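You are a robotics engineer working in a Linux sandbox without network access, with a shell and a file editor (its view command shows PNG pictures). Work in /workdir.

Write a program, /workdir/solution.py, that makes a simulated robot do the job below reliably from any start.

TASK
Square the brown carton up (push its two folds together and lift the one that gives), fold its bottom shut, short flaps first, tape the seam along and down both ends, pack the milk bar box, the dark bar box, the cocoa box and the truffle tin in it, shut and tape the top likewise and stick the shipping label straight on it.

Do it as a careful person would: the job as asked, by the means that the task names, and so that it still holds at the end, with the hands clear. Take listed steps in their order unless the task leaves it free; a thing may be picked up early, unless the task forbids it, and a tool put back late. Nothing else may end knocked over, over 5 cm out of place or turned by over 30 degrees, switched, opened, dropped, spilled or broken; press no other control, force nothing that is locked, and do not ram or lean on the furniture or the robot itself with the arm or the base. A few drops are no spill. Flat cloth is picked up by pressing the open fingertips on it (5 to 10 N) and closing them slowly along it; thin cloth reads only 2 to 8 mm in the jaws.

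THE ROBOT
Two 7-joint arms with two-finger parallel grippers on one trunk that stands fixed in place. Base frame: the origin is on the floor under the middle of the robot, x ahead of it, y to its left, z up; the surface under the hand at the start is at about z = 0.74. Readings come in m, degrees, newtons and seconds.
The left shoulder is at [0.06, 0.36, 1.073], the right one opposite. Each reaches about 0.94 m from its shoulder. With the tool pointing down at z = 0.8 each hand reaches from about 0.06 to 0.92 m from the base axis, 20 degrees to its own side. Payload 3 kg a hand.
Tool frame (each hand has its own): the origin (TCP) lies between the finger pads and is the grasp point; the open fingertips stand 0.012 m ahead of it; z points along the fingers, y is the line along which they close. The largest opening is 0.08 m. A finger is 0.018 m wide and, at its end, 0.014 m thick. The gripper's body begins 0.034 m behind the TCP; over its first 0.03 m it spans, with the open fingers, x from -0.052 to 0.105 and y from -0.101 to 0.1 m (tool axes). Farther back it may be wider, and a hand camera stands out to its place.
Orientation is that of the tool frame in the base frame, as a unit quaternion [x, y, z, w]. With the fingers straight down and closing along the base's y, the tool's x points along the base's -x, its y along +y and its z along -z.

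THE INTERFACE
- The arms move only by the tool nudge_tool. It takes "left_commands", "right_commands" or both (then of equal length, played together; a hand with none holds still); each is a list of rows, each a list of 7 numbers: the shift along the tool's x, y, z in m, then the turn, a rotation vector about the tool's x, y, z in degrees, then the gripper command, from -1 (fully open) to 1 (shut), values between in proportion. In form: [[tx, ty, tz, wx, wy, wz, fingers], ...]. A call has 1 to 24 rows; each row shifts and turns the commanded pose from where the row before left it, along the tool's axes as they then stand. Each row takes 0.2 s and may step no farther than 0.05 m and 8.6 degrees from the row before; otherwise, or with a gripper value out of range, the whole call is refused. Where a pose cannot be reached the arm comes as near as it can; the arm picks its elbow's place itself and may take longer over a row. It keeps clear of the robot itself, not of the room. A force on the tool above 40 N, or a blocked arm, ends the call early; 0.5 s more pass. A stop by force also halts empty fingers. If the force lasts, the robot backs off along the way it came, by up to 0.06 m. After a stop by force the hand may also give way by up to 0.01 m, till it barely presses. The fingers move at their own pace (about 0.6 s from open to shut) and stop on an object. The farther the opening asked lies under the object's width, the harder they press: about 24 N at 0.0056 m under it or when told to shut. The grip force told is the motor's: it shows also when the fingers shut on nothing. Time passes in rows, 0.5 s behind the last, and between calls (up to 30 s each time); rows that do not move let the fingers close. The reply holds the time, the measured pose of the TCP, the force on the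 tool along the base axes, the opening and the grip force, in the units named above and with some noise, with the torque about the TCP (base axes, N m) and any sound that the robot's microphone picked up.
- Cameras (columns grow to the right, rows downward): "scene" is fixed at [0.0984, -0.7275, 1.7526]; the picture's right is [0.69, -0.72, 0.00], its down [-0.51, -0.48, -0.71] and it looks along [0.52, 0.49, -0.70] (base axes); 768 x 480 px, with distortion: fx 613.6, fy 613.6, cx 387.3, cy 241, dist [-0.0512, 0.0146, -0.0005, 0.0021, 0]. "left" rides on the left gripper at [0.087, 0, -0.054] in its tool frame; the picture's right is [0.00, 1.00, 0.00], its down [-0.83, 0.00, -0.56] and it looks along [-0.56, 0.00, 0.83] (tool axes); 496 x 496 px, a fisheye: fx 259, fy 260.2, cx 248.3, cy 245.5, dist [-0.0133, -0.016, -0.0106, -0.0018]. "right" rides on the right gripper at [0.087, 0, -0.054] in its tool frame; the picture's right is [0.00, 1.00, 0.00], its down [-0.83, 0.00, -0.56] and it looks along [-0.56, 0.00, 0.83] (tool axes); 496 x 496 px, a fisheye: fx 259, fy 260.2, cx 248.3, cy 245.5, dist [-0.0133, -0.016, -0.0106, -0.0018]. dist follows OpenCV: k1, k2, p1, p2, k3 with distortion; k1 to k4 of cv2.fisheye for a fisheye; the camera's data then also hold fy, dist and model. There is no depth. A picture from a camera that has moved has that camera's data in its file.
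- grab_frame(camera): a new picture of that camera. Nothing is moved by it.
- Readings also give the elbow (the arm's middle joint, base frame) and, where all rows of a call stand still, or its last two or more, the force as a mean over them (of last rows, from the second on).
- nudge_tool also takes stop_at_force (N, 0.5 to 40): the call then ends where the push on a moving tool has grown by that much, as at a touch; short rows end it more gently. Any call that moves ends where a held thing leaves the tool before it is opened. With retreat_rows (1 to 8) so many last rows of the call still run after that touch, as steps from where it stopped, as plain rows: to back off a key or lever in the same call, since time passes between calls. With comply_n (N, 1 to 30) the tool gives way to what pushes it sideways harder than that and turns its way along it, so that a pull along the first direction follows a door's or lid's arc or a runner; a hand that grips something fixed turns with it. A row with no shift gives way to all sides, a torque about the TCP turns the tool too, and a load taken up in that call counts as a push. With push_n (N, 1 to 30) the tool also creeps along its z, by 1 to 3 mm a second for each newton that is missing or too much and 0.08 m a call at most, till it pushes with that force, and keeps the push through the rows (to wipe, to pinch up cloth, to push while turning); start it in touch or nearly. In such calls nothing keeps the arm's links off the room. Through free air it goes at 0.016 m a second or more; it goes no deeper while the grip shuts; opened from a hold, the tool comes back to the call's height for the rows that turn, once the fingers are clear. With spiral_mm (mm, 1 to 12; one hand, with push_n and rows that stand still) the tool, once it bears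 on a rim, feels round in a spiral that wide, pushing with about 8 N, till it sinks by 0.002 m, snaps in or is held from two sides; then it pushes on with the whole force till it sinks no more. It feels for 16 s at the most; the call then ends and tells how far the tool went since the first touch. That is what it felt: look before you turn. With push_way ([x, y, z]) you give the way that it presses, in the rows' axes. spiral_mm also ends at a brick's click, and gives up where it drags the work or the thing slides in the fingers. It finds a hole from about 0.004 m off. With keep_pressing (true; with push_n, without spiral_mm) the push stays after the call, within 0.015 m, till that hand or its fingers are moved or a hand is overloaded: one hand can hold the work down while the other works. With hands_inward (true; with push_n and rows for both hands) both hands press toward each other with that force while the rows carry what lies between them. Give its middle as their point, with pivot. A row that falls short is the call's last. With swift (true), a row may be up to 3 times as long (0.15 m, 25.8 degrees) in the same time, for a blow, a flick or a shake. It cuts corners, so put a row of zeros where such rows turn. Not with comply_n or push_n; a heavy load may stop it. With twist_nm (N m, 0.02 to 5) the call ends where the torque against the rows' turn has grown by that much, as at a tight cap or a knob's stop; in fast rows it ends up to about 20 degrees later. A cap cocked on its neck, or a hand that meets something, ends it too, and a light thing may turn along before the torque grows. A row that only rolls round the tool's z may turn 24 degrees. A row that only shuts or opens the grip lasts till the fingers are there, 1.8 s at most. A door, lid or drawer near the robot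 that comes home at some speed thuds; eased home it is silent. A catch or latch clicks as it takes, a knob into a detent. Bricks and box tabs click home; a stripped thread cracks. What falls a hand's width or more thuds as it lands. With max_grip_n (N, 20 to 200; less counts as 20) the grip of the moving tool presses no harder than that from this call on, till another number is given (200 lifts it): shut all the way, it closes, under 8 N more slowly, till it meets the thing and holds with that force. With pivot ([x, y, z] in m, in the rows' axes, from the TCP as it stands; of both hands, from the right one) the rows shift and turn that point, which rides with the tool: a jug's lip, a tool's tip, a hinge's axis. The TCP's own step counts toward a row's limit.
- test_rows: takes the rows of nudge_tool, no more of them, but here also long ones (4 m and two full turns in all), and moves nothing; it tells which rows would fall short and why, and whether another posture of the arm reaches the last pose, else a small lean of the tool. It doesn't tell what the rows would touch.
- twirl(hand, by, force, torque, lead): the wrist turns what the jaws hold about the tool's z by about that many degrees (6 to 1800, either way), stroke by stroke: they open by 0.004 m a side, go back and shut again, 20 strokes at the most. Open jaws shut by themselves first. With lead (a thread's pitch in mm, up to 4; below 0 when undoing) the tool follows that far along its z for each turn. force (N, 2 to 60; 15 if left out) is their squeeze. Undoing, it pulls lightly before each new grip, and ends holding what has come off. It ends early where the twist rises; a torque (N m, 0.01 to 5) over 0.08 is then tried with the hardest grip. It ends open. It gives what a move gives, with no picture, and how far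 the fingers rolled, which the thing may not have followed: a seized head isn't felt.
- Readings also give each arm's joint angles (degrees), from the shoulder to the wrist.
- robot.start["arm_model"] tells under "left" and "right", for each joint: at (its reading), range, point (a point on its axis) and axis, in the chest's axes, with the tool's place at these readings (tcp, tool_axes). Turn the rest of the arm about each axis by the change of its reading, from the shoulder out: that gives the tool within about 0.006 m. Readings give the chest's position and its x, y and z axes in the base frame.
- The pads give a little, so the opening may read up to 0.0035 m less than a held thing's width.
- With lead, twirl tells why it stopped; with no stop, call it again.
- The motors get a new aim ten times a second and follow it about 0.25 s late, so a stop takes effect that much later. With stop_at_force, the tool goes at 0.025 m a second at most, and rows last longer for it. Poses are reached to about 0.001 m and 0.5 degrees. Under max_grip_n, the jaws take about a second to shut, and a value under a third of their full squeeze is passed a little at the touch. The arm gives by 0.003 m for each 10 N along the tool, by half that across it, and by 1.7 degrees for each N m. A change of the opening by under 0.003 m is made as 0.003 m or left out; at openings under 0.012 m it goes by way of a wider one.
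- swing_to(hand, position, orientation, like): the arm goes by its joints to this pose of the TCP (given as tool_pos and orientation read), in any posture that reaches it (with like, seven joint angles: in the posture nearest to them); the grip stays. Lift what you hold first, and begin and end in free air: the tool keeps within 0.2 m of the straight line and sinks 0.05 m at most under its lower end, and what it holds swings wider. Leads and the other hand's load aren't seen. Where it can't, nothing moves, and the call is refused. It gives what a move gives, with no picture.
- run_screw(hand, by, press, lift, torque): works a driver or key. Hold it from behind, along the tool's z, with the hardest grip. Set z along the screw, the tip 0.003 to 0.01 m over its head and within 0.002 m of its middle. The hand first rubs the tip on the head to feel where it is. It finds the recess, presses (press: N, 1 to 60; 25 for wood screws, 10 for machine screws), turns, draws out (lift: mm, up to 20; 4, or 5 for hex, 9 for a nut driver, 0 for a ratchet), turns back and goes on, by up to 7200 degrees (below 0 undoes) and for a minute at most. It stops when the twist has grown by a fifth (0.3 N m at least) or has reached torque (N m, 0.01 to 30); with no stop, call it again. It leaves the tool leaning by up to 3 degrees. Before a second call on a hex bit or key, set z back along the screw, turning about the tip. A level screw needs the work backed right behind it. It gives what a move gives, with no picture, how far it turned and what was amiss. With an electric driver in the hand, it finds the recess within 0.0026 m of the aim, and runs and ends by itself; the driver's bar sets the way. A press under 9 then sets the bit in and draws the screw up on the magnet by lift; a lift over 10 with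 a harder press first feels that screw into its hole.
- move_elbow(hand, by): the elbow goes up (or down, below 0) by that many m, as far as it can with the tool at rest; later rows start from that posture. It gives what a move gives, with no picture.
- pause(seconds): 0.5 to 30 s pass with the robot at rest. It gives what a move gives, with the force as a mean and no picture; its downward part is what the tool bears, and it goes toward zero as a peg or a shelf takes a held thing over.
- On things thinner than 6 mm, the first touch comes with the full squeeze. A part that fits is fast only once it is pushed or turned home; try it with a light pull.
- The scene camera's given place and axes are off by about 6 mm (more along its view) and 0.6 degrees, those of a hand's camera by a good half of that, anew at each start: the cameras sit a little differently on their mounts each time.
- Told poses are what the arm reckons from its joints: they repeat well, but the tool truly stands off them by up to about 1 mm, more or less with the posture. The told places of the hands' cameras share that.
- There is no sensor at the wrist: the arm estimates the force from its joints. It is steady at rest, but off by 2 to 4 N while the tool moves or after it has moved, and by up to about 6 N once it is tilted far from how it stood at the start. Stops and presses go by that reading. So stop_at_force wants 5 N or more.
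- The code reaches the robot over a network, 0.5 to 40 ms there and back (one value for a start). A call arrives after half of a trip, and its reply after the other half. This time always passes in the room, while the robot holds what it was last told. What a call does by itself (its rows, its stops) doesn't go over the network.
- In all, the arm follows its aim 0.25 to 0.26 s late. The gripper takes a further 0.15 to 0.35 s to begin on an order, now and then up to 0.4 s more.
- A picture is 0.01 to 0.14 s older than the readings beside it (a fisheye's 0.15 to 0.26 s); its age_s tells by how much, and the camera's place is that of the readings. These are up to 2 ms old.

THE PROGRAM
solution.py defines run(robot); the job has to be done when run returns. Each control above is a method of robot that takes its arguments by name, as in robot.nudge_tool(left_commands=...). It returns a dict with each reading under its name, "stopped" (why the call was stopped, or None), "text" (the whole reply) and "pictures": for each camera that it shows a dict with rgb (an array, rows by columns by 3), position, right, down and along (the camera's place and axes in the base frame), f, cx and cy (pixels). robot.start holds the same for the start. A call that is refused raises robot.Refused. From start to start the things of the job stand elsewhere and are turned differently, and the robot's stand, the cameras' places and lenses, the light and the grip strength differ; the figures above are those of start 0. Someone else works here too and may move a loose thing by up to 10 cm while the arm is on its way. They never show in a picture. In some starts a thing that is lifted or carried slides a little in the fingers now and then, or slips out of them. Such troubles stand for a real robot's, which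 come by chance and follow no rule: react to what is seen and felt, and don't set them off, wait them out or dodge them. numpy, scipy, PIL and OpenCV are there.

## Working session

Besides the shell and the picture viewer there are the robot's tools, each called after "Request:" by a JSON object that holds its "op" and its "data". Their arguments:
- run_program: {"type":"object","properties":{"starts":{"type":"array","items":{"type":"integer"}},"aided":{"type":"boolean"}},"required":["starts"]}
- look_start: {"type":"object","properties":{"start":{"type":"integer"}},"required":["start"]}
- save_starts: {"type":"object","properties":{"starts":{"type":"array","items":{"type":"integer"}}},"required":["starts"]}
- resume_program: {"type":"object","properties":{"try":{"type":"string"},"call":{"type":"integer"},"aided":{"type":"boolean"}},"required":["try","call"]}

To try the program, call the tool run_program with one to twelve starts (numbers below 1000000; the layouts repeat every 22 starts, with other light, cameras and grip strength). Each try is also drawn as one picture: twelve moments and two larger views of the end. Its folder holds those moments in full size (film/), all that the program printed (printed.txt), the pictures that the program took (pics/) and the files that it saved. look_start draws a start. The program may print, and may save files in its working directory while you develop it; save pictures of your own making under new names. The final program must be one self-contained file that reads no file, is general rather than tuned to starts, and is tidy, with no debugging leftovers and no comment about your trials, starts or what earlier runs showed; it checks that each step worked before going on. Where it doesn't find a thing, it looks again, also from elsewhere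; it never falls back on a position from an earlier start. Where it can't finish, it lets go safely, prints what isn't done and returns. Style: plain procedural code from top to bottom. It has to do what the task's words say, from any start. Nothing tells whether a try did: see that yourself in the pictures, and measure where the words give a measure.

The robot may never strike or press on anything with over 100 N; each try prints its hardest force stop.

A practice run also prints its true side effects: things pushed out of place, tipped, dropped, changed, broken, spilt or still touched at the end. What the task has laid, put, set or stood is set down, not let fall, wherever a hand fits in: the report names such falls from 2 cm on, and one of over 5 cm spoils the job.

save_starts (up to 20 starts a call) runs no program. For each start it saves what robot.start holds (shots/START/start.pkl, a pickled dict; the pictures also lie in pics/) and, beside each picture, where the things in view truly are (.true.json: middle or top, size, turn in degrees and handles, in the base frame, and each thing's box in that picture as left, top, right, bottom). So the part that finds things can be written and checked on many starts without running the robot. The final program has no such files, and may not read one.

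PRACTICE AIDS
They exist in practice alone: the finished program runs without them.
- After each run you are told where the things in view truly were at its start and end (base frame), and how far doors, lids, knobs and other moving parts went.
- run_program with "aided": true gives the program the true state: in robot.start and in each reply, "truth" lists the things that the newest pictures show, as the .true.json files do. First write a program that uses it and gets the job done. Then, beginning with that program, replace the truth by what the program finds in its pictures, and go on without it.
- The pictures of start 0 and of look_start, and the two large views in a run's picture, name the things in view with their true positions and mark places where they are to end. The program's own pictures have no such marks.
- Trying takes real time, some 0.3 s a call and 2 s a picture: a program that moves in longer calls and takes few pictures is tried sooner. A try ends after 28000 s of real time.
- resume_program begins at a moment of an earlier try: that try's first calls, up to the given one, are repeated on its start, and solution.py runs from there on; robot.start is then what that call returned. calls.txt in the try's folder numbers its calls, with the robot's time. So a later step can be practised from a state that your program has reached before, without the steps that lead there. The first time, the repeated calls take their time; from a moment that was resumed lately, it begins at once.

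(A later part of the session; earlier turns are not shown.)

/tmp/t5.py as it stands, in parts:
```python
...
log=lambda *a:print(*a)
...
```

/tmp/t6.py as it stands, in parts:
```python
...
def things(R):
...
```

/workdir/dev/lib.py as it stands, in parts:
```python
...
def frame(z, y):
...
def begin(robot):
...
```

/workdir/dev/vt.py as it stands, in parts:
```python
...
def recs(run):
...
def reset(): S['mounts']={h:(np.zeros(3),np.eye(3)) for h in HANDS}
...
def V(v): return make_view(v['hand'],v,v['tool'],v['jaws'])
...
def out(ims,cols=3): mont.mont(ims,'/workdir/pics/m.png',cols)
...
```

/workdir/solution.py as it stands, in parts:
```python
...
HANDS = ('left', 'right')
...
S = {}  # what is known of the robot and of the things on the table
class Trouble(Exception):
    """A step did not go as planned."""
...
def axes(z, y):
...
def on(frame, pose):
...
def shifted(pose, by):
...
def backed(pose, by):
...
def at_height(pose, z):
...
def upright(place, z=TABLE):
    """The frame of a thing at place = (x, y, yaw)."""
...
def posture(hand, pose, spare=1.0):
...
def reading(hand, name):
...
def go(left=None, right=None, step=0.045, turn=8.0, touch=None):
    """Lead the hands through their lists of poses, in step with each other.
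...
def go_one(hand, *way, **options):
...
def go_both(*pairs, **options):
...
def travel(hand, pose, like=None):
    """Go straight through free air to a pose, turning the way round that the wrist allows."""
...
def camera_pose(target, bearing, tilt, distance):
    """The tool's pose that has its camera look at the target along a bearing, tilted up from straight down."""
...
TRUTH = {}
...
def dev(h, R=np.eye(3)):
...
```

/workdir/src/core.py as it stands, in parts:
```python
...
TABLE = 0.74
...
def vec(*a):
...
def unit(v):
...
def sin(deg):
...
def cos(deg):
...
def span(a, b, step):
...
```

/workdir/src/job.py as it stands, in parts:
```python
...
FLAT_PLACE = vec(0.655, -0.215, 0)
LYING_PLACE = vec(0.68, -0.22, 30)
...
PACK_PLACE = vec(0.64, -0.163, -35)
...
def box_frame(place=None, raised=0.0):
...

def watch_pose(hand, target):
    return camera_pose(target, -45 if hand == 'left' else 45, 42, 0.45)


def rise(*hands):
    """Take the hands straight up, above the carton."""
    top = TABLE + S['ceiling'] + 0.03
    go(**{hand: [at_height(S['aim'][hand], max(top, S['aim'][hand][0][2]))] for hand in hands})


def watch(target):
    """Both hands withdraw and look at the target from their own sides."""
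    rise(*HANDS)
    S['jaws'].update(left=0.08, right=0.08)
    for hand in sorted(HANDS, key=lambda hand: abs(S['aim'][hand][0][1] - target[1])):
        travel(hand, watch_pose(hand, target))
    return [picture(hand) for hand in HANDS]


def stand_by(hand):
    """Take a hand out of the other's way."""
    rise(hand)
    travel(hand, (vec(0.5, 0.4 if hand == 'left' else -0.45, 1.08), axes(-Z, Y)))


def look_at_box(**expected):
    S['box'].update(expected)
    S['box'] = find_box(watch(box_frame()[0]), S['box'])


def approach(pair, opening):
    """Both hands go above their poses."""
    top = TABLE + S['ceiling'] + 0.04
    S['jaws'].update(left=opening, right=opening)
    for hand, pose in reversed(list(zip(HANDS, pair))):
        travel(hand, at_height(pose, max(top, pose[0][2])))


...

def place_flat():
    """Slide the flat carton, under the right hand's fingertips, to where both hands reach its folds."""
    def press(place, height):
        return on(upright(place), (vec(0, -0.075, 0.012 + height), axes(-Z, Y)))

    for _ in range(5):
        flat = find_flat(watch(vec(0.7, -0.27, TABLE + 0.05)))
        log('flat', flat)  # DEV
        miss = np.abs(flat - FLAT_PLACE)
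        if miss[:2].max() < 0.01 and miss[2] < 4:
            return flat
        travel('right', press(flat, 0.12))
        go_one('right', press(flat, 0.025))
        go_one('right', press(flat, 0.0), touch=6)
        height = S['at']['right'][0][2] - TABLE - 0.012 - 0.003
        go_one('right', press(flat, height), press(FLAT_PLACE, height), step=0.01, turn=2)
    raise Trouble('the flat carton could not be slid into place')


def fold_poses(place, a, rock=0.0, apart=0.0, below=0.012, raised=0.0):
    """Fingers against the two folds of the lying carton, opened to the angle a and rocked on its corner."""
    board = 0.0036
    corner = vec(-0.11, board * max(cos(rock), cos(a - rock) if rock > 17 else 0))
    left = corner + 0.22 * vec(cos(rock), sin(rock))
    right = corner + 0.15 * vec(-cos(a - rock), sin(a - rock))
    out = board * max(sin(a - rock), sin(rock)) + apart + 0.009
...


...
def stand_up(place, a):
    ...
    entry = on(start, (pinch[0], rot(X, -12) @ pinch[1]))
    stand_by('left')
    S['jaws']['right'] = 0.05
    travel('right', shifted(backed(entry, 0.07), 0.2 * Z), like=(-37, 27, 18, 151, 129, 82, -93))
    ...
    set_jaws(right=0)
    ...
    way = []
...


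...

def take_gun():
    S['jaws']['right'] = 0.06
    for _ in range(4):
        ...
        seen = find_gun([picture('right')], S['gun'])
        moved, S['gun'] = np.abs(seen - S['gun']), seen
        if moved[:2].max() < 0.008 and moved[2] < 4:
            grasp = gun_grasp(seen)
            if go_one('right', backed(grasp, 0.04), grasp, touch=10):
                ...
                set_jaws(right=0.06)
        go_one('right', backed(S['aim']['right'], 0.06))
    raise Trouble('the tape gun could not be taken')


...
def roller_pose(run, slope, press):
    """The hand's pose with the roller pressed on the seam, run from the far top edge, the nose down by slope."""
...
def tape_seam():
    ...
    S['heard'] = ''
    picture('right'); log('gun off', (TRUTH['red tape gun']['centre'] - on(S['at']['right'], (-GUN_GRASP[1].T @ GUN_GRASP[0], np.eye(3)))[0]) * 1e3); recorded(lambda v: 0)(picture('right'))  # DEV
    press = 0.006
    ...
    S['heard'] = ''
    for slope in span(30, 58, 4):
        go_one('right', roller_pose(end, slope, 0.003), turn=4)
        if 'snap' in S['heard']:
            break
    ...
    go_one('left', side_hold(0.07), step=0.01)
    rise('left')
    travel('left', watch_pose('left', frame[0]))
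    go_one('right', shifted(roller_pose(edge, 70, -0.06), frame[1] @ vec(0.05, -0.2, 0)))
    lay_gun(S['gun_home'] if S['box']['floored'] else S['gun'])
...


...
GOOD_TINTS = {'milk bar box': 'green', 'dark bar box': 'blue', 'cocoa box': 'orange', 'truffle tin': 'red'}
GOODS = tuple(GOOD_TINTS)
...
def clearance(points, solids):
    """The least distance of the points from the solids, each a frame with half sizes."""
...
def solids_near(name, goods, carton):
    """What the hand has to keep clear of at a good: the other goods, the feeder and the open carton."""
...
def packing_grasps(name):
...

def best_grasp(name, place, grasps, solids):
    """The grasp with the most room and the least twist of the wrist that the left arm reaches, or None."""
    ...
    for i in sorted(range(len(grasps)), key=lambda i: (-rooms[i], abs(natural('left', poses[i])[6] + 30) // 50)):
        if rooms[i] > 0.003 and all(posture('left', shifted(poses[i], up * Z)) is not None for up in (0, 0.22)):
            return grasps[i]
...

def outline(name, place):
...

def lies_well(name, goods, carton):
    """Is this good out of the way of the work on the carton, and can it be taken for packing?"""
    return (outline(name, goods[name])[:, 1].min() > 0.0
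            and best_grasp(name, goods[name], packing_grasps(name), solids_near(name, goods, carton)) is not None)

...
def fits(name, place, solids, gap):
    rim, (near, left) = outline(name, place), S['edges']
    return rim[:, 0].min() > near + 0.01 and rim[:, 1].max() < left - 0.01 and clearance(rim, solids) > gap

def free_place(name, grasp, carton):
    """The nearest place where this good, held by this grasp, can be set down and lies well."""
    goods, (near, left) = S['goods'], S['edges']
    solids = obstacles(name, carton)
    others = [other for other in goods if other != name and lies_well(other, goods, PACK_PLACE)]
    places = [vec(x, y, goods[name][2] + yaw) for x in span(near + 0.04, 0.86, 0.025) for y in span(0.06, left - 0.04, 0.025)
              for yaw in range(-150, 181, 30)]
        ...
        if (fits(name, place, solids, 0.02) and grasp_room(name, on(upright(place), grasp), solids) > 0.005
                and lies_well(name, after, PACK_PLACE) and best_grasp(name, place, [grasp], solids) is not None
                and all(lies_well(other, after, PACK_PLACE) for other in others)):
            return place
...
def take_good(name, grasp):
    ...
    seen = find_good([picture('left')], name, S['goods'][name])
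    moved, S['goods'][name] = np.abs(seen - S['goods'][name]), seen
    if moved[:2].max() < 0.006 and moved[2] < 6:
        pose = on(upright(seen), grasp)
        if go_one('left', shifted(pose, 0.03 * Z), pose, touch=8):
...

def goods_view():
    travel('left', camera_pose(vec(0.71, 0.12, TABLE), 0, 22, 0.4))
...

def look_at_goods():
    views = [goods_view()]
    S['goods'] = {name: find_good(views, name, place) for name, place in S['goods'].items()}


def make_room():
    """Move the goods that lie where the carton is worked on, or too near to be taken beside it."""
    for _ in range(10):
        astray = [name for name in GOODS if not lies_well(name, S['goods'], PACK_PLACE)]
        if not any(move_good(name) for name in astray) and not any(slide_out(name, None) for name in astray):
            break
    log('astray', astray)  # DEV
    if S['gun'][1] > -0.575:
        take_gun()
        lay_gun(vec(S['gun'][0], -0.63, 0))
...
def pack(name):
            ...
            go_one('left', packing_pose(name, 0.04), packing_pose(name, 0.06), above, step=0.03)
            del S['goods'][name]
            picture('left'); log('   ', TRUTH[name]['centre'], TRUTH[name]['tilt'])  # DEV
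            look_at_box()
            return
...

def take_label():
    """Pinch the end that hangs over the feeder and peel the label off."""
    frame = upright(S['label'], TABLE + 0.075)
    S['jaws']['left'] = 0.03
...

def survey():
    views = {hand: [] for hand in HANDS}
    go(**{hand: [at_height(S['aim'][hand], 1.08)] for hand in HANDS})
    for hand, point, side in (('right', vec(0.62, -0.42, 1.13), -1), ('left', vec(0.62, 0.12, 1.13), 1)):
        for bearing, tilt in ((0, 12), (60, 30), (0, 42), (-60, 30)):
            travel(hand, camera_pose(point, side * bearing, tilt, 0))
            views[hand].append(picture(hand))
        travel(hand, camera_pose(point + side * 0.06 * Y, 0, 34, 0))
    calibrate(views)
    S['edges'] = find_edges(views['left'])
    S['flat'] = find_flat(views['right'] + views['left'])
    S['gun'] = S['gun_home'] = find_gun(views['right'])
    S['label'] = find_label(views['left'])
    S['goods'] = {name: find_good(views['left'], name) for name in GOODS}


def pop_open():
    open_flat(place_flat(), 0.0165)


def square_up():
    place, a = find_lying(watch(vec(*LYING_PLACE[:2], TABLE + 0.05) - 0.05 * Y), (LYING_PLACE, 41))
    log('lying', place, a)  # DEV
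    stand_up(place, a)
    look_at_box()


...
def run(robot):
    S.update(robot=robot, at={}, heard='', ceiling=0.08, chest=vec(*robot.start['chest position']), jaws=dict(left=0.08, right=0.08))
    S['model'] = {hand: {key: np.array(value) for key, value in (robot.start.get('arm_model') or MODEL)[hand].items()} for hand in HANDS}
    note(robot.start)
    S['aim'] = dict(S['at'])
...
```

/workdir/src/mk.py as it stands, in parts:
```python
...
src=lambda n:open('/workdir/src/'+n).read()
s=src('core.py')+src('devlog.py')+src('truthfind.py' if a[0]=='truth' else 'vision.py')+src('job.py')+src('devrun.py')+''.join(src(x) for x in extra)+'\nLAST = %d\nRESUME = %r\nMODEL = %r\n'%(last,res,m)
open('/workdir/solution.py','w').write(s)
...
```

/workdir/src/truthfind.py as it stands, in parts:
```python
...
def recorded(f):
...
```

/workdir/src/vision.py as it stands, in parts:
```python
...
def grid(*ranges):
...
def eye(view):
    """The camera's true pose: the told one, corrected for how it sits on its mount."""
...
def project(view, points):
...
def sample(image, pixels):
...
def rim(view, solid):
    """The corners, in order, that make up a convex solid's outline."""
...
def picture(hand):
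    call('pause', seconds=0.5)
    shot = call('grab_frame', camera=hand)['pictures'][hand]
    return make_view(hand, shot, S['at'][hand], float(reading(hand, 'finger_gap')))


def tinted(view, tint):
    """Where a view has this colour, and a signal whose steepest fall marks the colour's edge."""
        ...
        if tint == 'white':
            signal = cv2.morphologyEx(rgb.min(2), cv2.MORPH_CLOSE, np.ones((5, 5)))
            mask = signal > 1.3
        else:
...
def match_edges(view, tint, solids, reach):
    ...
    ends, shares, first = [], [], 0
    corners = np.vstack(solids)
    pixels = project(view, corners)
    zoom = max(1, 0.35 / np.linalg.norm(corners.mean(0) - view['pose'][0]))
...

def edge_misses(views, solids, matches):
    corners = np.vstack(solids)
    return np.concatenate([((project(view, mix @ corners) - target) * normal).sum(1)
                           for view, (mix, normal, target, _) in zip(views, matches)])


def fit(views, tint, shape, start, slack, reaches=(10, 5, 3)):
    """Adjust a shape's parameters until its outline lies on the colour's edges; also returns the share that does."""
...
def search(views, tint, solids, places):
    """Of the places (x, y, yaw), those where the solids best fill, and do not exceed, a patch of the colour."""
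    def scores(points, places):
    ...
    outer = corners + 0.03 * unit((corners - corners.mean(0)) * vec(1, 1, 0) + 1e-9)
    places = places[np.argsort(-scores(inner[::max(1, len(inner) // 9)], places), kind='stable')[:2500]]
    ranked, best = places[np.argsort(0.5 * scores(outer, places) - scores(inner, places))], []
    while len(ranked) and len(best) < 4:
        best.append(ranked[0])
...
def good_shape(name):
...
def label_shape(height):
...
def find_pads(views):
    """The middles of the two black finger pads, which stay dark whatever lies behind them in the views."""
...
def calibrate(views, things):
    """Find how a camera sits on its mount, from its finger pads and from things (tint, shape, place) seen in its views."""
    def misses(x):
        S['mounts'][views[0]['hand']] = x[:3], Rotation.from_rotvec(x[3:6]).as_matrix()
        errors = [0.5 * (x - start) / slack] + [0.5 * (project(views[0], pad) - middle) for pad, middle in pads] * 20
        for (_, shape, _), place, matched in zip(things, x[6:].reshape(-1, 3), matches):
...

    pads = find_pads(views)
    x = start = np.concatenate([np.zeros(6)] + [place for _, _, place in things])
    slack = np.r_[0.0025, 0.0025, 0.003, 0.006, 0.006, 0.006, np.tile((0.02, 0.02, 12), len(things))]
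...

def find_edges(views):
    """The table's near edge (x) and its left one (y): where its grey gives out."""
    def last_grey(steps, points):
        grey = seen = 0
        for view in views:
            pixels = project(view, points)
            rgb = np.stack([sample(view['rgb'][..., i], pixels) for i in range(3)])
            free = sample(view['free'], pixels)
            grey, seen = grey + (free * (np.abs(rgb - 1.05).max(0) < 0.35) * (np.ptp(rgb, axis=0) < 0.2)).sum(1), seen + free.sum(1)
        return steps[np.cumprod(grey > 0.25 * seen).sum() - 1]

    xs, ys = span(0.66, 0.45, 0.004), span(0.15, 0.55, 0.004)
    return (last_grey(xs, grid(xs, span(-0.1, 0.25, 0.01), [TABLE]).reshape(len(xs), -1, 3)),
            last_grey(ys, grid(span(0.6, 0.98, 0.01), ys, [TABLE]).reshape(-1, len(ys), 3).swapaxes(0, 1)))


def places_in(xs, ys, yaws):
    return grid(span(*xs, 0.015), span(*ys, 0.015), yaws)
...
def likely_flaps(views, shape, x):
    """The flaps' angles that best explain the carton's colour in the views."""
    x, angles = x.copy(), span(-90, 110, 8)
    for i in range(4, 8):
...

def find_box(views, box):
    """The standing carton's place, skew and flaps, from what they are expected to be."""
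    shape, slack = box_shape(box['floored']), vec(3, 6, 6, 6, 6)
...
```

View /workdir/pics/m.png

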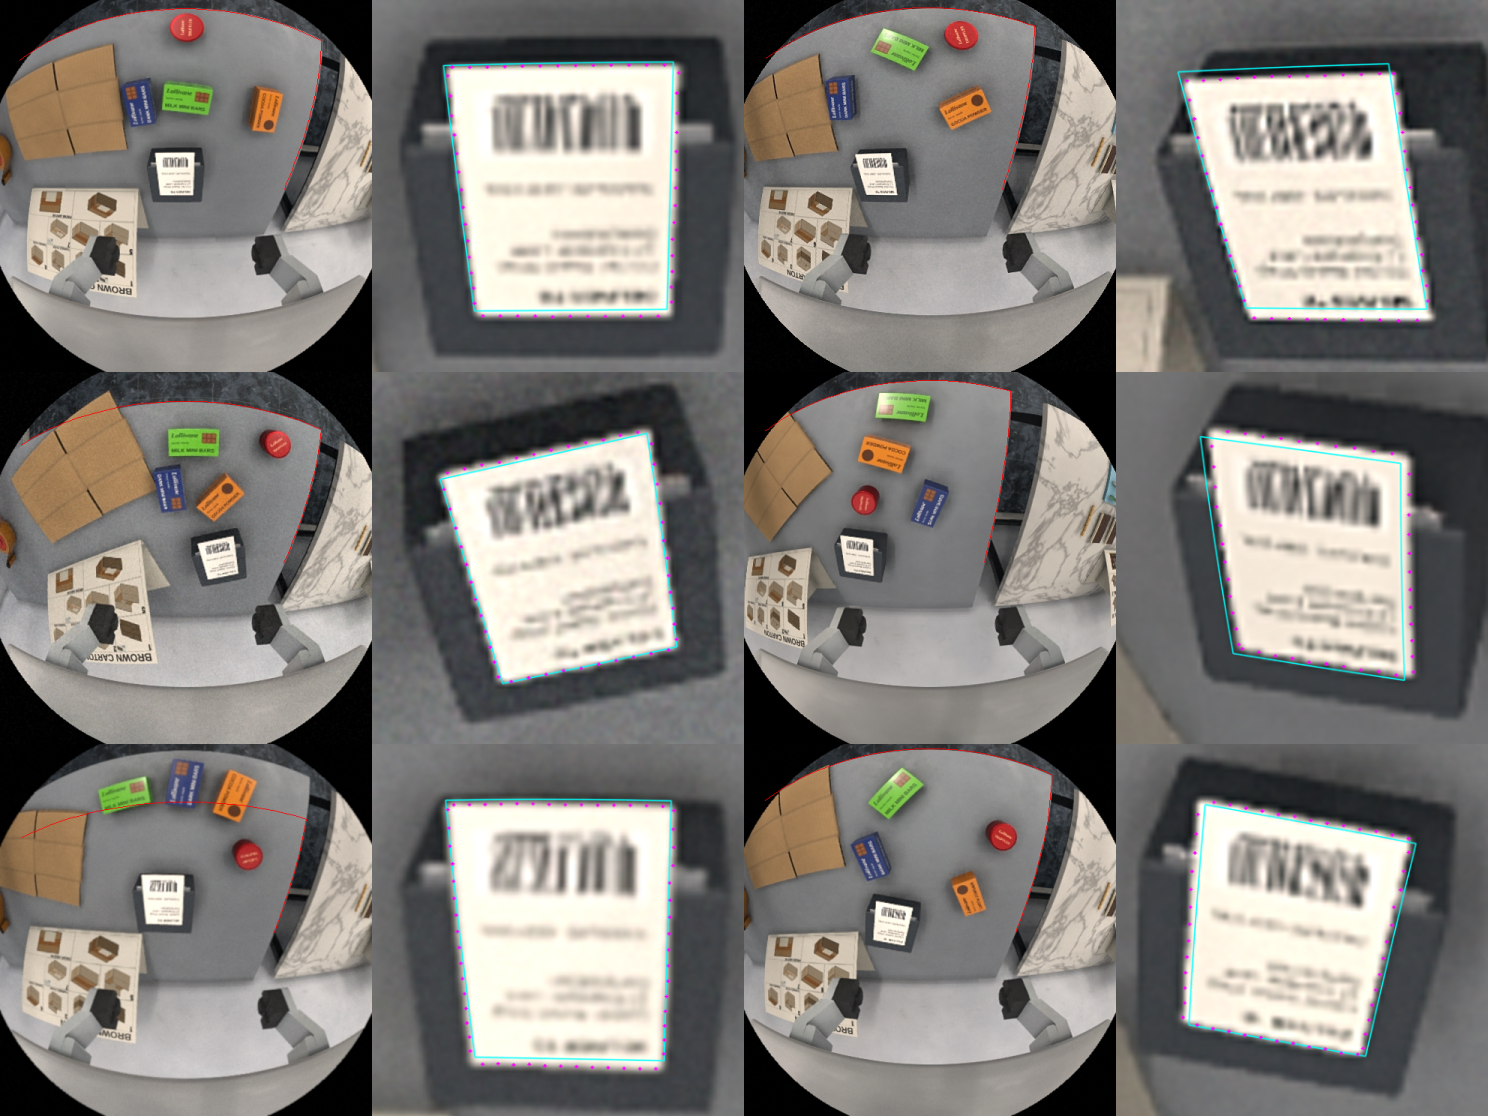

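```bash
cd /workdir; python3 - <<'E'
s=open('src/vision.py').read()
a=s.index('def find_edges(views):'); b=s.index('def places_in')
s=s[:a]+'''def find_edges(views):
    """The table's near edge (x) and its left one (y): where other greys than its own begin."""
    def edge(steps, points):
        other = seen = 0
        for view in views:
            pixels = project(view, points)
            rgb, free = np.stack([sample(view['rgb'][..., i], pixels) for i in range(3)]), sample(view['free'], pixels)
            other = other + (free * (np.abs(rgb.mean(0) - 1.05) > 0.35) * (np.ptp(rgb, axis=0) < 0.25)).sum(1)
            seen = seen + free.sum(1)
        return steps[np.cumprod(other < 0.65 * seen)[1:].sum()]

    xs, ys = span(0.66, 0.45, 0.004), span(0.15, 0.55, 0.004)
    return (edge(xs, grid(xs, span(-0.1, 0.25, 0.01), [TABLE]).reshape(len(xs), -1, 3)),
            edge(ys, grid(span(0.6, 0.98, 0.01), ys, [TABLE]).reshape(-1, len(ys), 3).swapaxes(0, 1)))


'''+s[b:]
s=s.replace("cv2.MORPH_CLOSE, np.ones((5, 5)))\n            mask = signal > 1.3","cv2.MORPH_CLOSE, np.ones((7, 7)))\n            mask = signal > 1.3")
s=s.replace('''    places = places[np.argsort(-scores(inner[::max(1, len(inner) // 9)], places), kind='stable')[:2500]]
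    ranked, best = places[np.argsort(0.5 * scores(outer, places) - scores(inner, places))], []
''','''    for few, kept in ((9, 1500), (999, 1500)):
        merit = scores(inner[::len(inner) // few or 1], places) - 0.5 * scores(outer[::len(outer) // few or 1], places)
        places = places[np.argsort(-merit)[:kept]]
    ranked, best = places, []
''')
open('src/vision.py','w').write(s)
E
python3 /tmp/t5.py 067_start0 067_start5 067_start2 067_start8 067_start1 067_start16 | grep -v mount
```

```text
== 067_start0
2.0s
edges (np.float64(0.5450943396226415), np.float64(0.43000000000000005))
flat  2.0  0.1  0.0 q0.84 | gun -1.1 -2.3 -0.3 q0.99 | label  1.4  1.8  0.0 q1.00 | milk   1.6  1.6  0.3 q1.00 | dark   2.4  1.0  1.5 q0.71 | cocoa  1.6  2.0  0.6 q0.99 | truff  1.5  1.3  0.0 q1.00
== 067_start5
1.8s
edges (np.float64(0.5450943396226415), np.float64(0.32999999999999996))
flat -0.4  0.6 -0.1 q0.88 | gun -1.5 -0.5  0.6 q0.99 | label  2.8  1.9  0.0 q0.98 | milk   2.2  1.3  1.0 q0.84 | dark   2.9  1.8  0.5 q0.99 | cocoa  1.9  1.9 -0.2 q0.92 | truff  1.3  1.6  0.0 q0.93
== 067_start2
2.1s
edges (np.float64(0.5886792452830188), np.float64(0.43000000000000005))
flat -1.7  0.9  0.2 q0.88 | gun  1.0  0.2  1.0 q0.98 | label None | milk   0.5  0.7 -0.2 q1.00 | dark  -0.4 -0.4  0.2 q0.98 | cocoa -0.7  0.7 -0.2 q0.96 | truff -1.0  1.0  0.0 q0.99
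== 067_start8
2.1s
edges (np.float64(0.5411320754716982), np.float64(0.28200000000000003))
flat -1.2  1.6  0.1 q0.82 | gun -0.1  0.9  0.2 q0.99 | label -0.2  3.1  0.2 q0.82 | milk  -0.1  2.3  0.1 q0.70 | dark   0.6  4.1  1.4 q0.92 | cocoa  3.3  0.9  4.0 q0.66 | truff -1.2  3.8  0.0 q0.70
== 067_start1
2.3s
edges (np.float64(0.5411320754716982), np.float64(0.382))
flat -0.8  1.0  0.5 q0.86 | gun  0.5 -0.4  0.7 q0.96 | label 140.2 -104.8 -9.0 q0.54 | milk   0.4 -0.1  0.1 q0.94 | dark   1.0  1.2 -0.5 q0.92 | cocoa  1.7  2.5 -0.6 q0.69 | truff  2.1  1.9  0.0 q0.96
== 067_start16
2.0s
edges (np.float64(0.5411320754716982), np.float64(0.378))
flat -0.4 -2.0  0.0 q0.84 | gun  0.2 -4.1  0.6 q0.93 | label -1.2 -0.8  0.2 q0.86 | milk   0.3 -0.9  0.2 q0.92 | dark   1.5 -0.2  0.1 q0.67 | cocoa  0.4 -1.0 -0.0 q0.97 | truff -0.4 -0.6  0.0 q0.98
```

```bash
cd /workdir; cat > /tmp/t11.py <<'E'
exec(open('/workdir/dev/vt.py').read())
ims=[]
for run in sys.argv[1:]:
    R=recs(run); reset()
    views=[V(v) for v in R[0]['args'][0]['left']]; calibrate(views,[])
    lab=[r for r in R if r['f']=='find_label'][0]['result']
    print(lab,search(views,'white',label_shape(.815)(np.zeros(3)),places_in((0.74, 1.0), (-0.15, 0.35), range(-60, 61, 10))))
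    v=views[2]; m,sig=tinted(v,'white')
    ims+=[cv2.applyColorMap((np.clip(np.floor(sig*5)/12,0,1)*255).astype(np.uint8),cv2.COLORMAP_JET),np.dstack([m*255]*3).astype(np.uint8)]
out([cv2.resize(i,(372,372),interpolation=cv2.INTER_AREA) for i in ims],4)
E
python3 /tmp/t11.py 067_start2 067_start1 067_start8 067_start0
```

```text
[ 0.915  0.199 16.   ] [array([ 0.986, -0.135, 20.   ]), array([ 1.   , -0.121, 50.   ]), array([ 0.971, -0.106, 30.   ]), array([ 0.957, -0.062, 30.   ])]
[ 0.832  0.075 -2.   ] [array([ 0.986, -0.15 ,  0.   ]), array([  0.986,  -0.032, -10.   ]), array([0.827, 0.071, 0.   ]), array([ 0.986, -0.091, 40.   ])]
[  0.91  -0.05 -11.  ] [array([  0.913,  -0.047, -10.   ]), array([  0.812,   0.35 , -10.   ]), array([  0.957,  -0.076, -30.   ]), array([  0.913,  -0.076, -50.   ])]
[0.88 0.1  0.  ] [array([0.884, 0.1  , 0.   ]), array([  0.986,  -0.047, -10.   ]), array([ 0.986, -0.15 ,  0.   ]), array([ 0.986, -0.076, 10.   ])]
```

View /workdir/pics/m.png

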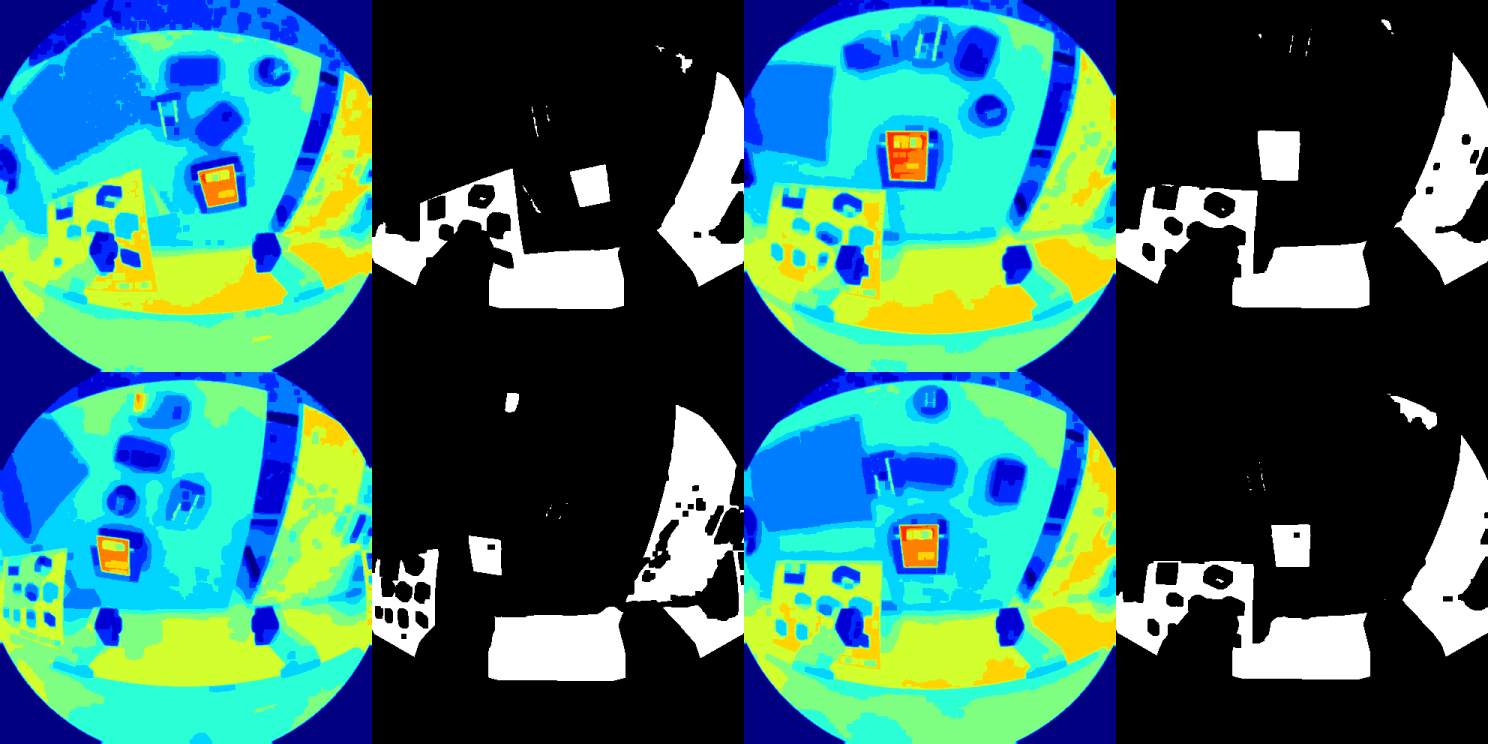

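```bash
cd /workdir; python3 - <<'E'
s=open('src/vision.py').read()
s=s.replace('''def edge_misses(views, solids, matches):
    corners = np.vstack(solids)
    return np.concatenate([((project(view, mix @ corners) - target) * normal).sum(1)
                           for view, (mix, normal, target, _) in zip(views, matches)])
''','''def edge_misses(views, solids, matches):
    """How many pixels the outline lies off its edges, but for what a blurred lens adds all round."""
    corners = np.vstack(solids)
    misses = np.concatenate([((project(view, mix @ corners) - target) * normal).sum(1)
                             for view, (mix, normal, target, _) in zip(views, matches)])
    return misses - 0.7 * np.clip(misses, -2, 2).sum() / max(len(misses), 1)
''')
a=s.index("    corners = np.vstack(solids)\n    inner = np.vstack([0.85"); b=s.index("    while len(ranked) and len(best) < 4:")
s=s[:a]+'''    dice, corners = np.random.default_rng(0), np.vstack(solids)
    inner = np.array([dice.dirichlet(np.full(len(solid), 1.5 / len(solid))) @ solid for solid in solids * 60][:60])
    ways = np.array([vec(cos(a), sin(a), 0) for a in range(0, 3600, 137)])
    loop = corners[cv2.convexHull(np.float32(1000 * corners[:, :2]), returnPoints=False)[:, 0]]
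    loop = np.vstack([loop + (np.roll(loop, 1, 0) - loop) * k for k in (0, 0.25, 0.5, 0.75)])
    outward = unit((loop - corners.mean(0)) * vec(1, 1, 0))
    outer = (loop + 0.022 * outward)[(ways @ outward.T).argmax(1)]
    for count in (8, 60):
        places = places[np.argsort(0.6 * scores(outer[:count], places) - scores(inner[:count], places))[:1500]]
    ranked, best = places, []
'''+s[b:]
open('src/vision.py','w').write(s)
E
python3 /tmp/t5.py 067_start0 067_start5 067_start2 067_start8 067_start1 067_start16 | grep -v edges
```

```text
== 067_start0
mount left [-0.1 -0.6 -1.5  0.   0.1  0.2] 2 0
mount left [-0.6 -0.6 -1.8  0.   0.4  0.3] 2 5
mount right [-0.7  1.4 -3.9 -0.1  0.   0.1] 2 0
mount right [ 0.9  1.1 -4.9 -0.2 -0.7  0.7] 2 2
2.0s
flat  1.8  0.0  0.1 q0.85 | gun -1.0 -2.2 -0.3 q0.97 | label  1.4  1.8  0.1 q1.00 | milk   1.5  1.6  0.3 q1.00 | dark   2.5 -0.9  2.1 q0.88 | cocoa  1.4  1.8  0.6 q0.99 | truff  1.5  1.3  0.0 q1.00
== 067_start5
mount left [-4.4  0.7 -1.4 -0.  -0.1  0. ] 2 0
mount left [-3.8  0.1 -3.1 -0.2 -0.2  0. ] 2 5
mount right [ 1.   2.1  4.5 -0.  -0.1 -0.3] 2 0
mount right [ 0.6  1.3  2.5 -0.2 -0.2 -0.3] 2 2
1.8s
flat -0.3  0.4 -0.1 q0.84 | gun -1.4 -0.5  0.6 q0.98 | label  3.2  1.6 -0.0 q0.99 | milk   2.3  1.4  0.4 q0.86 | dark   3.0  1.5  0.4 q0.99 | cocoa  2.1  1.9 -0.2 q0.93 | truff  1.3  1.6  0.0 q0.93
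== 067_start2
mount left [ 0.2  3.7  0.8 -0.1 -0.  -0.1] 2 0
mount left [-0.9  4.2 -0.2  0.5  0.7 -0.2] 2 5
mount right [ 1.   0.5 -3.1 -0.  -0.  -0.3] 2 0
mount right [-0.1 -0.3 -4.5 -0.3  0.3 -0.5] 2 2
2.0s
flat -1.7  1.1  0.2 q0.87 | gun  1.0  0.2  1.0 q0.98 | label -1.9 -0.2 -0.6 q0.91 | milk   0.4  0.6 -0.2 q1.00 | dark  -0.9 -0.6  0.5 q0.97 | cocoa -1.1  0.5 -0.0 q0.96 | truff -1.1  0.5  0.0 q1.00
== 067_start8
mount left [-0.8 -0.6 -3.8 -0.  -0.   0.1] 2 0
mount left [-1.  -1.5 -5.  -0.3  0.6  0.5] 2 5
mount right [ 0.1 -2.2  0.4  0.1  0.1  0.2] 2 0
mount right [ 0.3 -2.  -0.3  0.2  0.1  0.2] 2 2
2.2s
flat -1.5  2.1  0.1 q0.80 | gun -0.1  1.2  0.2 q0.99 | label -1.3  4.1  0.4 q0.80 | milk   0.3  2.5  0.2 q0.75 | dark   0.0  4.4  0.4 q0.96 | cocoa  2.9  1.7  1.0 q0.80 | truff -2.1  4.3  0.0 q0.71
== 067_start1
mount left [-2.2 -2.8  4.5  0.1 -0.2 -0.2] 2 0
mount left [-2.4 -3.5  3.5 -0.2  0.3  0.3] 2 5
mount right [-0.9  0.5  4.5  0.   0.   0.1] 2 0
mount right [-0.   0.9  3.6  0.5 -0.5  0.2] 2 2
2.4s
flat -0.6  1.0  0.5 q0.87 | gun  0.2 -0.3  0.7 q0.96 | label  1.1  0.7 -0.8 q1.00 | milk   0.5  0.3 -0.1 q0.99 | dark   1.2  1.3 -0.6 q0.92 | cocoa  2.5  3.5 -0.3 q0.92 | truff  2.3  1.8  0.0 q0.95
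== 067_start16
mount left [ 0.9  2.5  2.8 -0.  -0.1 -0.3] 2 0
mount left [-0.3  1.9  2.1 -0.2  0.6 -0.4] 2 5
mount right [-5.  -4.3  0.4  0.1 -0.2 -0.1] 2 0
mount right [-6.4 -6.4 -3.5 -0.2 -0.2 -0.1] 2 2
2.0s
flat -0.6 -2.0  0.1 q0.85 | gun  0.5 -4.4  0.6 q0.93 | label -1.6 -0.8  0.2 q0.86 | milk   0.4 -0.7  0.2 q0.92 | dark   1.4 -1.3 -0.2 q0.75 | cocoa  0.0 -1.2 -0.1 q0.96 | truff -0.5 -0.7  0.0 q0.99
```

```bash
cd /workdir
python3 - <<'E'
s=open('src/vision.py').read()
s=s.replace("for pad, middle in pads] * 20","for pad, middle in pads] * 50")
open('src/vision.py','w').write(s)

s=open('src/job.py').read()
# watch / seek
a=s.index('def watch_pose(hand, target):'); b=s.index('def approach(pair, opening):')
s=s[:a]+'''def rise(*hands):
    """Take the hands straight up, above the carton."""
    top = TABLE + S['ceiling'] + 0.03
    go(**{hand: [at_height(S['aim'][hand], max(top, S['aim'][hand][0][2]))] for hand in hands})


def stand_by(hand):
    """Take a hand out of the other's way."""
    rise(hand)
    travel(hand, (vec(0.5, 0.4 if hand == 'left' else -0.5, 1.08), axes(-Z, Y)))


def watch(what, target, find):
    """Both hands withdraw and look at the target from their own sides; if find sees nothing, from elsewhere."""
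    rise(*HANDS)
    S['jaws'].update(left=0.08, right=0.08)
    apart = [max(0, 0.2 - side * (S['aim'][hand][0][1] - target[1])) * side * Y for hand, side in zip(HANDS, (1, -1))]
    go_both([shifted(S['aim'][hand], by) for hand, by in zip(HANDS, apart)])
    for bearing, tilt in ((45, 42), (70, 40), (40, 52)):
        for hand, side in zip(HANDS, (1, -1)):
            travel(hand, camera_pose(target, -side * bearing, tilt, 0.45))
        found = find([picture(hand) for hand in HANDS])
        if found is not None:
            return found
    raise Trouble('%s is not to be seen' % what)


def look_at_box(**expected):
    S['box'].update(expected)
    S['box'] = watch('the standing carton', box_frame()[0], lambda views: find_box(views, S['box']))


'''+s[b:]
s=s.replace("    rise('left')\n    travel('left', watch_pose('left', frame[0]))\n","    stand_by('left')\n")
a=s.index('def place_flat():'); b=s.index('def fold_poses(')
s=s[:a]+'''def place_flat():
    """Slide the flat carton, under the right hand's fingertips, to where both hands reach its folds."""
    def press(place, height):
        return on(upright(place), (vec(0, -0.075, 0.012 + height), axes(-Z, -X)))

    for _ in range(5):
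        flat = S['flat'] = watch('the flat carton', vec(0.7, -0.27, TABLE + 0.05), lambda views: find_flat(views, S['flat']))
        miss = np.abs(flat - FLAT_PLACE)
        if miss[:2].max() < 0.012 and miss[2] < 7:
            return flat
        stand_by('left')
        travel('right', press(flat, 0.12))
        go_one('right', press(flat, 0.025))
        go_one('right', press(flat, 0.0), touch=6)
        height = S['at']['right'][0][2] - TABLE - 0.012 - 0.003
        go_one('right', press(flat, height), press(FLAT_PLACE, height), step=0.01, turn=2)
        log('drag', dev('right'), '%.4f' % height)  # DEV
        S['flat'] = FLAT_PLACE
    raise Trouble('the flat carton could not be slid into place')


'''+s[b:]
# gun
s=s.replace('''        moved, S['gun'] = np.abs(seen - S['gun']), seen
        if moved[:2].max() < 0.008 and moved[2] < 4:
''','''        if near(seen, S['gun'], 0.008, 4):
''').replace('''        go_one('right', backed(S['aim']['right'], 0.06))
    raise Trouble('the tape gun could not be taken')''','''        go_one('right', backed(S['aim']['right'], 0.06))
        look_at_gun()
    raise Trouble('the tape gun could not be taken')''').replace('''def take_gun():
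''','''def look_at_gun():
    S['gun'] = peer('right', 'the tape gun', [S['gun'][:2], (0.75, -0.55), (0.75, -0.75)], lambda views: find_gun(views, S['gun']))


def take_gun():
''')
s=s.replace('''def look_at_box(**expected):''','''def peer(hand, what, spots, find):
    """One hand looks down on one spot of the table after another, until find sees the thing."""
    rise(hand)
    for spot in spots:
        travel(hand, camera_pose(vec(*spot, TABLE), 0, 22, 0.4))
        found = find([picture(hand)])
        if found is not None:
            return found
    raise Trouble('%s is not to be seen' % what)


def near(seen, place, distance, degrees):
    return seen is not None and np.linalg.norm(seen[:2] - place[:2]) < distance and abs(seen[2] - place[2]) < degrees


def look_at_box(**expected):''')
s=s.replace('''    for slope in span(30, 58, 4):
        go_one('right', roller_pose(end, slope, 0.003), turn=4)
''','''    end -= 0.004
    go_one('right', *[roller_pose(end, slope, 0.003) for slope in span(6, 30, 4)])
    for slope in span(34, 58, 4):
        go_one('right', roller_pose(end, slope, 0.003), turn=4)
''')
s=s.replace('''    moved, S['goods'][name] = np.abs(seen - S['goods'][name]), seen
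    if moved[:2].max() < 0.006 and moved[2] < 6:
''','''    if near(seen, S['goods'][name], 0.008, 6):
''')
a=s.index('def goods_view():'); b=s.index('def make_room():')
s=s[:a]+'''def look_at_goods():
    def find(views):
        for name in unseen[:]:
            place = find_good(views, name, S['goods'].get(name))
            if place is not None:
                S['goods'][name] = place
                unseen.remove(name)
        return None if unseen else True

    unseen = [name for name in GOODS if name not in S['packed']]
    peer('left', 'one of the goods', [(0.71, 0.12), (0.73, 0.28), (0.8, 0.02), (0.62, 0.05)], find)


'''+s[b:]
s=s.replace("            del S['goods'][name]\n","            del S['goods'][name]\n            S['packed'].append(name)\n")
s=s.replace('''def best_grasp(name, place, grasps, solids):''','''def best_grasp(name, place, grasps, solids, margin=0.0):''')
s=s.replace("if rooms[i] > 0.003 and all(posture('left', shifted(poses[i], up * Z)) is not None for up in (0, 0.22)):","if rooms[i] > 0.003 + margin and all(posture('left', shifted(poses[i], up * Z), 1 + 30 * margin) is not None for up in (0, 0.22)):")
s=s.replace('''def lies_well(name, goods, carton):''','''def lies_well(name, goods, margin=0.0):''').replace('''    return (outline(name, goods[name])[:, 1].min() > 0.0
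            and best_grasp(name, goods[name], packing_grasps(name), solids_near(name, goods, carton)) is not None)''','''    return (outline(name, goods[name])[:, 1].min() > 2 * margin
            and best_grasp(name, goods[name], packing_grasps(name), solids_near(name, goods, PACK_PLACE), margin) is not None)''')
s=s.replace("lies_well(other, goods, PACK_PLACE)","lies_well(other, goods)").replace("lies_well(name, after, PACK_PLACE)","lies_well(name, after, 0.007)").replace("lies_well(other, after, PACK_PLACE)","lies_well(other, after)").replace("lies_well(name, S['goods'], PACK_PLACE)","lies_well(name, S['goods'])")
s=s.replace("rim, (near, left) = outline(name, place), S['edges']\n    return rim[:, 0].min() > near + 0.01 and rim[:, 1].max() < left - 0.01 and clearance(rim, solids) > gap","points, (front, left) = outline(name, place), S['edges']\n    return points[:, 0].min() > front + 0.01 and points[:, 1].max() < left - 0.01 and clearance(points, solids) > gap")
s=s.replace("goods, (near, left) = S['goods'], S['edges']","goods, (front, left) = S['goods'], S['edges']").replace("span(near + 0.04, 0.86, 0.025)","span(front + 0.04, 0.86, 0.025)")
a=s.index('def survey():'); b=s.index('def pop_open():')
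s=s[:a]+'''def survey():
    """Each hand looks round from above its side of the table, to check its camera and to find the things."""
    go(**{hand: [at_height(S['aim'][hand], 1.08)] for hand in HANDS})
    views = {hand: [] for hand in HANDS}
    for hand, side, point in (('right', -1, vec(0.62, -0.42, 1.13)), ('left', 1, vec(0.62, 0.12, 1.13))):
        for bearing, tilt in ((0, 12), (60, 30), (-60, 30), (0, 42)):
            travel(hand, camera_pose(point, side * bearing, tilt, 0))
            views[hand].append(picture(hand))
        calibrate(views[hand], [])
    S['flat'], S['gun'] = find_flat(views['right'] + views['left']), find_gun(views['right'])
    S['goods'] = {name: find_good(views['left'], name) for name in GOODS}
    flat = 'board', flat_shape, S['flat']
    calibrate(views['right'], [flat, ('red', gun_shape, S['gun'])])
    calibrate(views['left'], [flat] + [(GOOD_TINTS[name], good_shape(name), S['goods'][name]) for name in GOODS])
    S['edges'], S['label'] = find_edges(views['left']), find_label(views['left'])
    if S['flat'] is None:
        look_at_flat()
    if S['gun'] is None:
        look_at_gun()
    if S['label'] is None:
        look_at_label()
    look_at_goods()
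    S['gun_home'] = S['gun']


'''+s[b:]
s=s.replace('''        flat = S['flat'] = watch('the flat carton', vec(0.7, -0.27, TABLE + 0.05), lambda views: find_flat(views, S['flat']))
        miss = np.abs(flat - FLAT_PLACE)
        if miss[:2].max() < 0.012 and miss[2] < 7:
''','''        look_at_flat()
        flat = S['flat']
        if near(flat, FLAT_PLACE, 0.014, 7):
''').replace('''def place_flat():''','''def look_at_flat():
    S['flat'] = watch('the flat carton', vec(0.7, -0.27, TABLE + 0.05), lambda views: find_flat(views, S['flat']))


def place_flat():''')
s=s.replace("[S['gun'][:2], (0.75, -0.55), (0.75, -0.75)]","[(0.75, -0.6), (0.75, -0.45), (0.75, -0.75)]")
s=s.replace('''def take_label():
    """Pinch the end that hangs over the feeder and peel the label off."""
''','''def look_at_label():
    S['label'] = peer('left', 'the label', [(0.82, 0.1), (0.82, 0.25), (0.8, -0.02)], lambda views: find_label(views, S['label']))


def take_label():
    """Pinch the end that hangs over the feeder and peel the label off."""
    look_at_label()
''')
s=s.replace('''    place, a = find_lying(watch(vec(*LYING_PLACE[:2], TABLE + 0.05) - 0.05 * Y), (LYING_PLACE, 41))
    log('lying', place, a)  # DEV
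''','''    place, a = watch('the opened carton', upright(LYING_PLACE)[0] + vec(0, -0.05, 0.05), lambda views: find_lying(views, LYING_PLACE, 41))
''')
s=s.replace("jaws=dict(left=0.08, right=0.08))\n","jaws=dict(left=0.08, right=0.08))\n    S.update(packed=[], mounts={hand: (np.zeros(3), np.eye(3)) for hand in HANDS})\n")
s=s.replace("""; recorded(lambda v: 0)(picture('right'))  # DEV""","""  # DEV""")
open('src/job.py','w').write(s)

s=open('src/vision.py').read()
s=s.replace("    pads = find_pads(views)\n","    pads, things = find_pads(views), [thing for thing in things if thing[2] is not None]\n")
s=s.replace('''def find_box(views, box):
    """The standing carton's place, skew and flaps, from what they are expected to be."""''','''def find_box(views, box):
    """The standing carton's place, skew and flaps, from what they are expected to be."""''')
s=s.replace("x, angles = x.copy(), span(-90, 110, 8)","x, angles = x.copy(), span(-90, 90, 8)")
s=s.replace('''    shot = call('grab_frame', camera=hand)['pictures'][hand]
''','''    shot = call('grab_frame', camera=hand)['pictures'][hand]
    keep_shot(hand, shot)  # DEV
''')
open('src/vision.py','w').write(s)
E
cat > src/devvision.py <<'E'


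def keep_shot(hand, shot):
    import pickle
    meta = {k: v for k, v in shot.items() if k != 'rgb'}
    with open('rec.pkl', 'ab') as fh:
        pickle.dump(dict(meta, rgb=shot['rgb'], hand=hand, tool=S['at'][hand], jaws=float(reading(hand, 'finger_gap')), truth=dict(TRUTH), t=S['reply']['time_s'],
                         call=S['calls'] - 1, phase=S.get('phase'), state={k: v for k, v in S.items() if k in ('box', 'goods', 'gun', 'label', 'flat', 'edges', 'mounts', 'at')}), fh)


def true_place(f, a):
    T = TRUTH
    if f == 'find_flat':
        l, k = vec(*T['brown carton left wall']['centre']), vec(*T['brown carton back wall']['centre'])
        d = unit((l - k)[:2])
        return vec(*(k[:2] + d * 0.1499), math.degrees(math.atan2(-d[0], d[1])))
    if f == 'find_box':
        t, k = T['brown carton'], T['brown carton back wall']
        return vec(*((vec(*t['centre']) + vec(*k['centre'])) / 2)[:2], t['yaw'])
    t = T[{'find_lying': 'brown carton', 'find_gun': 'red tape gun', 'find_label': 'shipping label'}.get(f) or a[1]]
    return vec(*t['centre'][:2], t['yaw'] + 90 * (f in ('find_lying', 'find_label')))


def checked(f):
    def g(*a):
        r = f(*a)
        n = f.__name__
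        name = a[1][:5] if n == 'find_good' else n[5:]
        if r is None:
            log(name, 'NOT SEEN q%.2f' % S['support'])
            return r
        x = r['place'] if n == 'find_box' else r[0] if n == 'find_lying' else r
        more = ' a%.0f %s' % (r['a'], r['flaps'].round().astype(int)) if n == 'find_box' else ' a%.0f' % r[1] if n == 'find_lying' else ''
        try:
            e = (x - true_place(n, a)) * vec(1e3, 1e3, 1)
            e[2] = 0 if 'truf' in name else (e[2] + 90) % 180 - 90
            if n == 'find_box':
                w = ['right top', 'left top', 'back top', 'front top'] if r['floored'] else ['left bottom', 'right bottom', 'back bottom', 'front bottom']
                more += ' true a%.0f %s' % (180 - TRUTH['brown carton back wall']['now'], [round(TRUTH.get('brown carton %s flap' % k, {}).get('now', 999)) for k in w])
        except KeyError:
            e = np.zeros(3)
        if n != 'find_good' or np.abs(e).max() > 3.5 or S['support'] < 0.65:
            log('%s (%.3f %.3f %.0f) e(%.1f %.1f %.1f) q%.2f%s' % (name, *x, *e, S['support'], more))
        return r
    return g


find_flat, find_lying, find_box, find_good, find_gun, find_label = map(checked, (find_flat, find_lying, find_box, find_good, find_gun, find_label))
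E
sed -i "s/src('truthfind.py' if a\[0\]=='truth' else 'vision.py')+src('job.py')/src('vision.py')+src('job.py')+src('devvision.py')/" src/mk.py; python3 src/mk.py vision; python3 -m pyflakes solution.py 2>/dev/null | head; grep -n "TRUTH" src/job.py | cut -c1-150
```

```text
388:    picture('right'); log('gun off', (TRUTH['red tape gun']['centre'] - on(S['at']['right'], (-GUN_GRASP[1].T @ GUN_GRASP[0], np.eye(3)))[0]) * 1e
725:            picture('left'); log('placed', name, ok, dev('left'), TRUTH[name]['centre'], TRUTH[name]['tilt'], tflaps())  # DEV
730:            picture('left'); log('   ', TRUTH[name]['centre'], TRUTH[name]['tilt'])  # DEV
787:    log(TRUTH['shipping label']['centre'], TRUTH['shipping label']['yaw'], TRUTH['shipping label']['foot_top_z'])  # DEV
```

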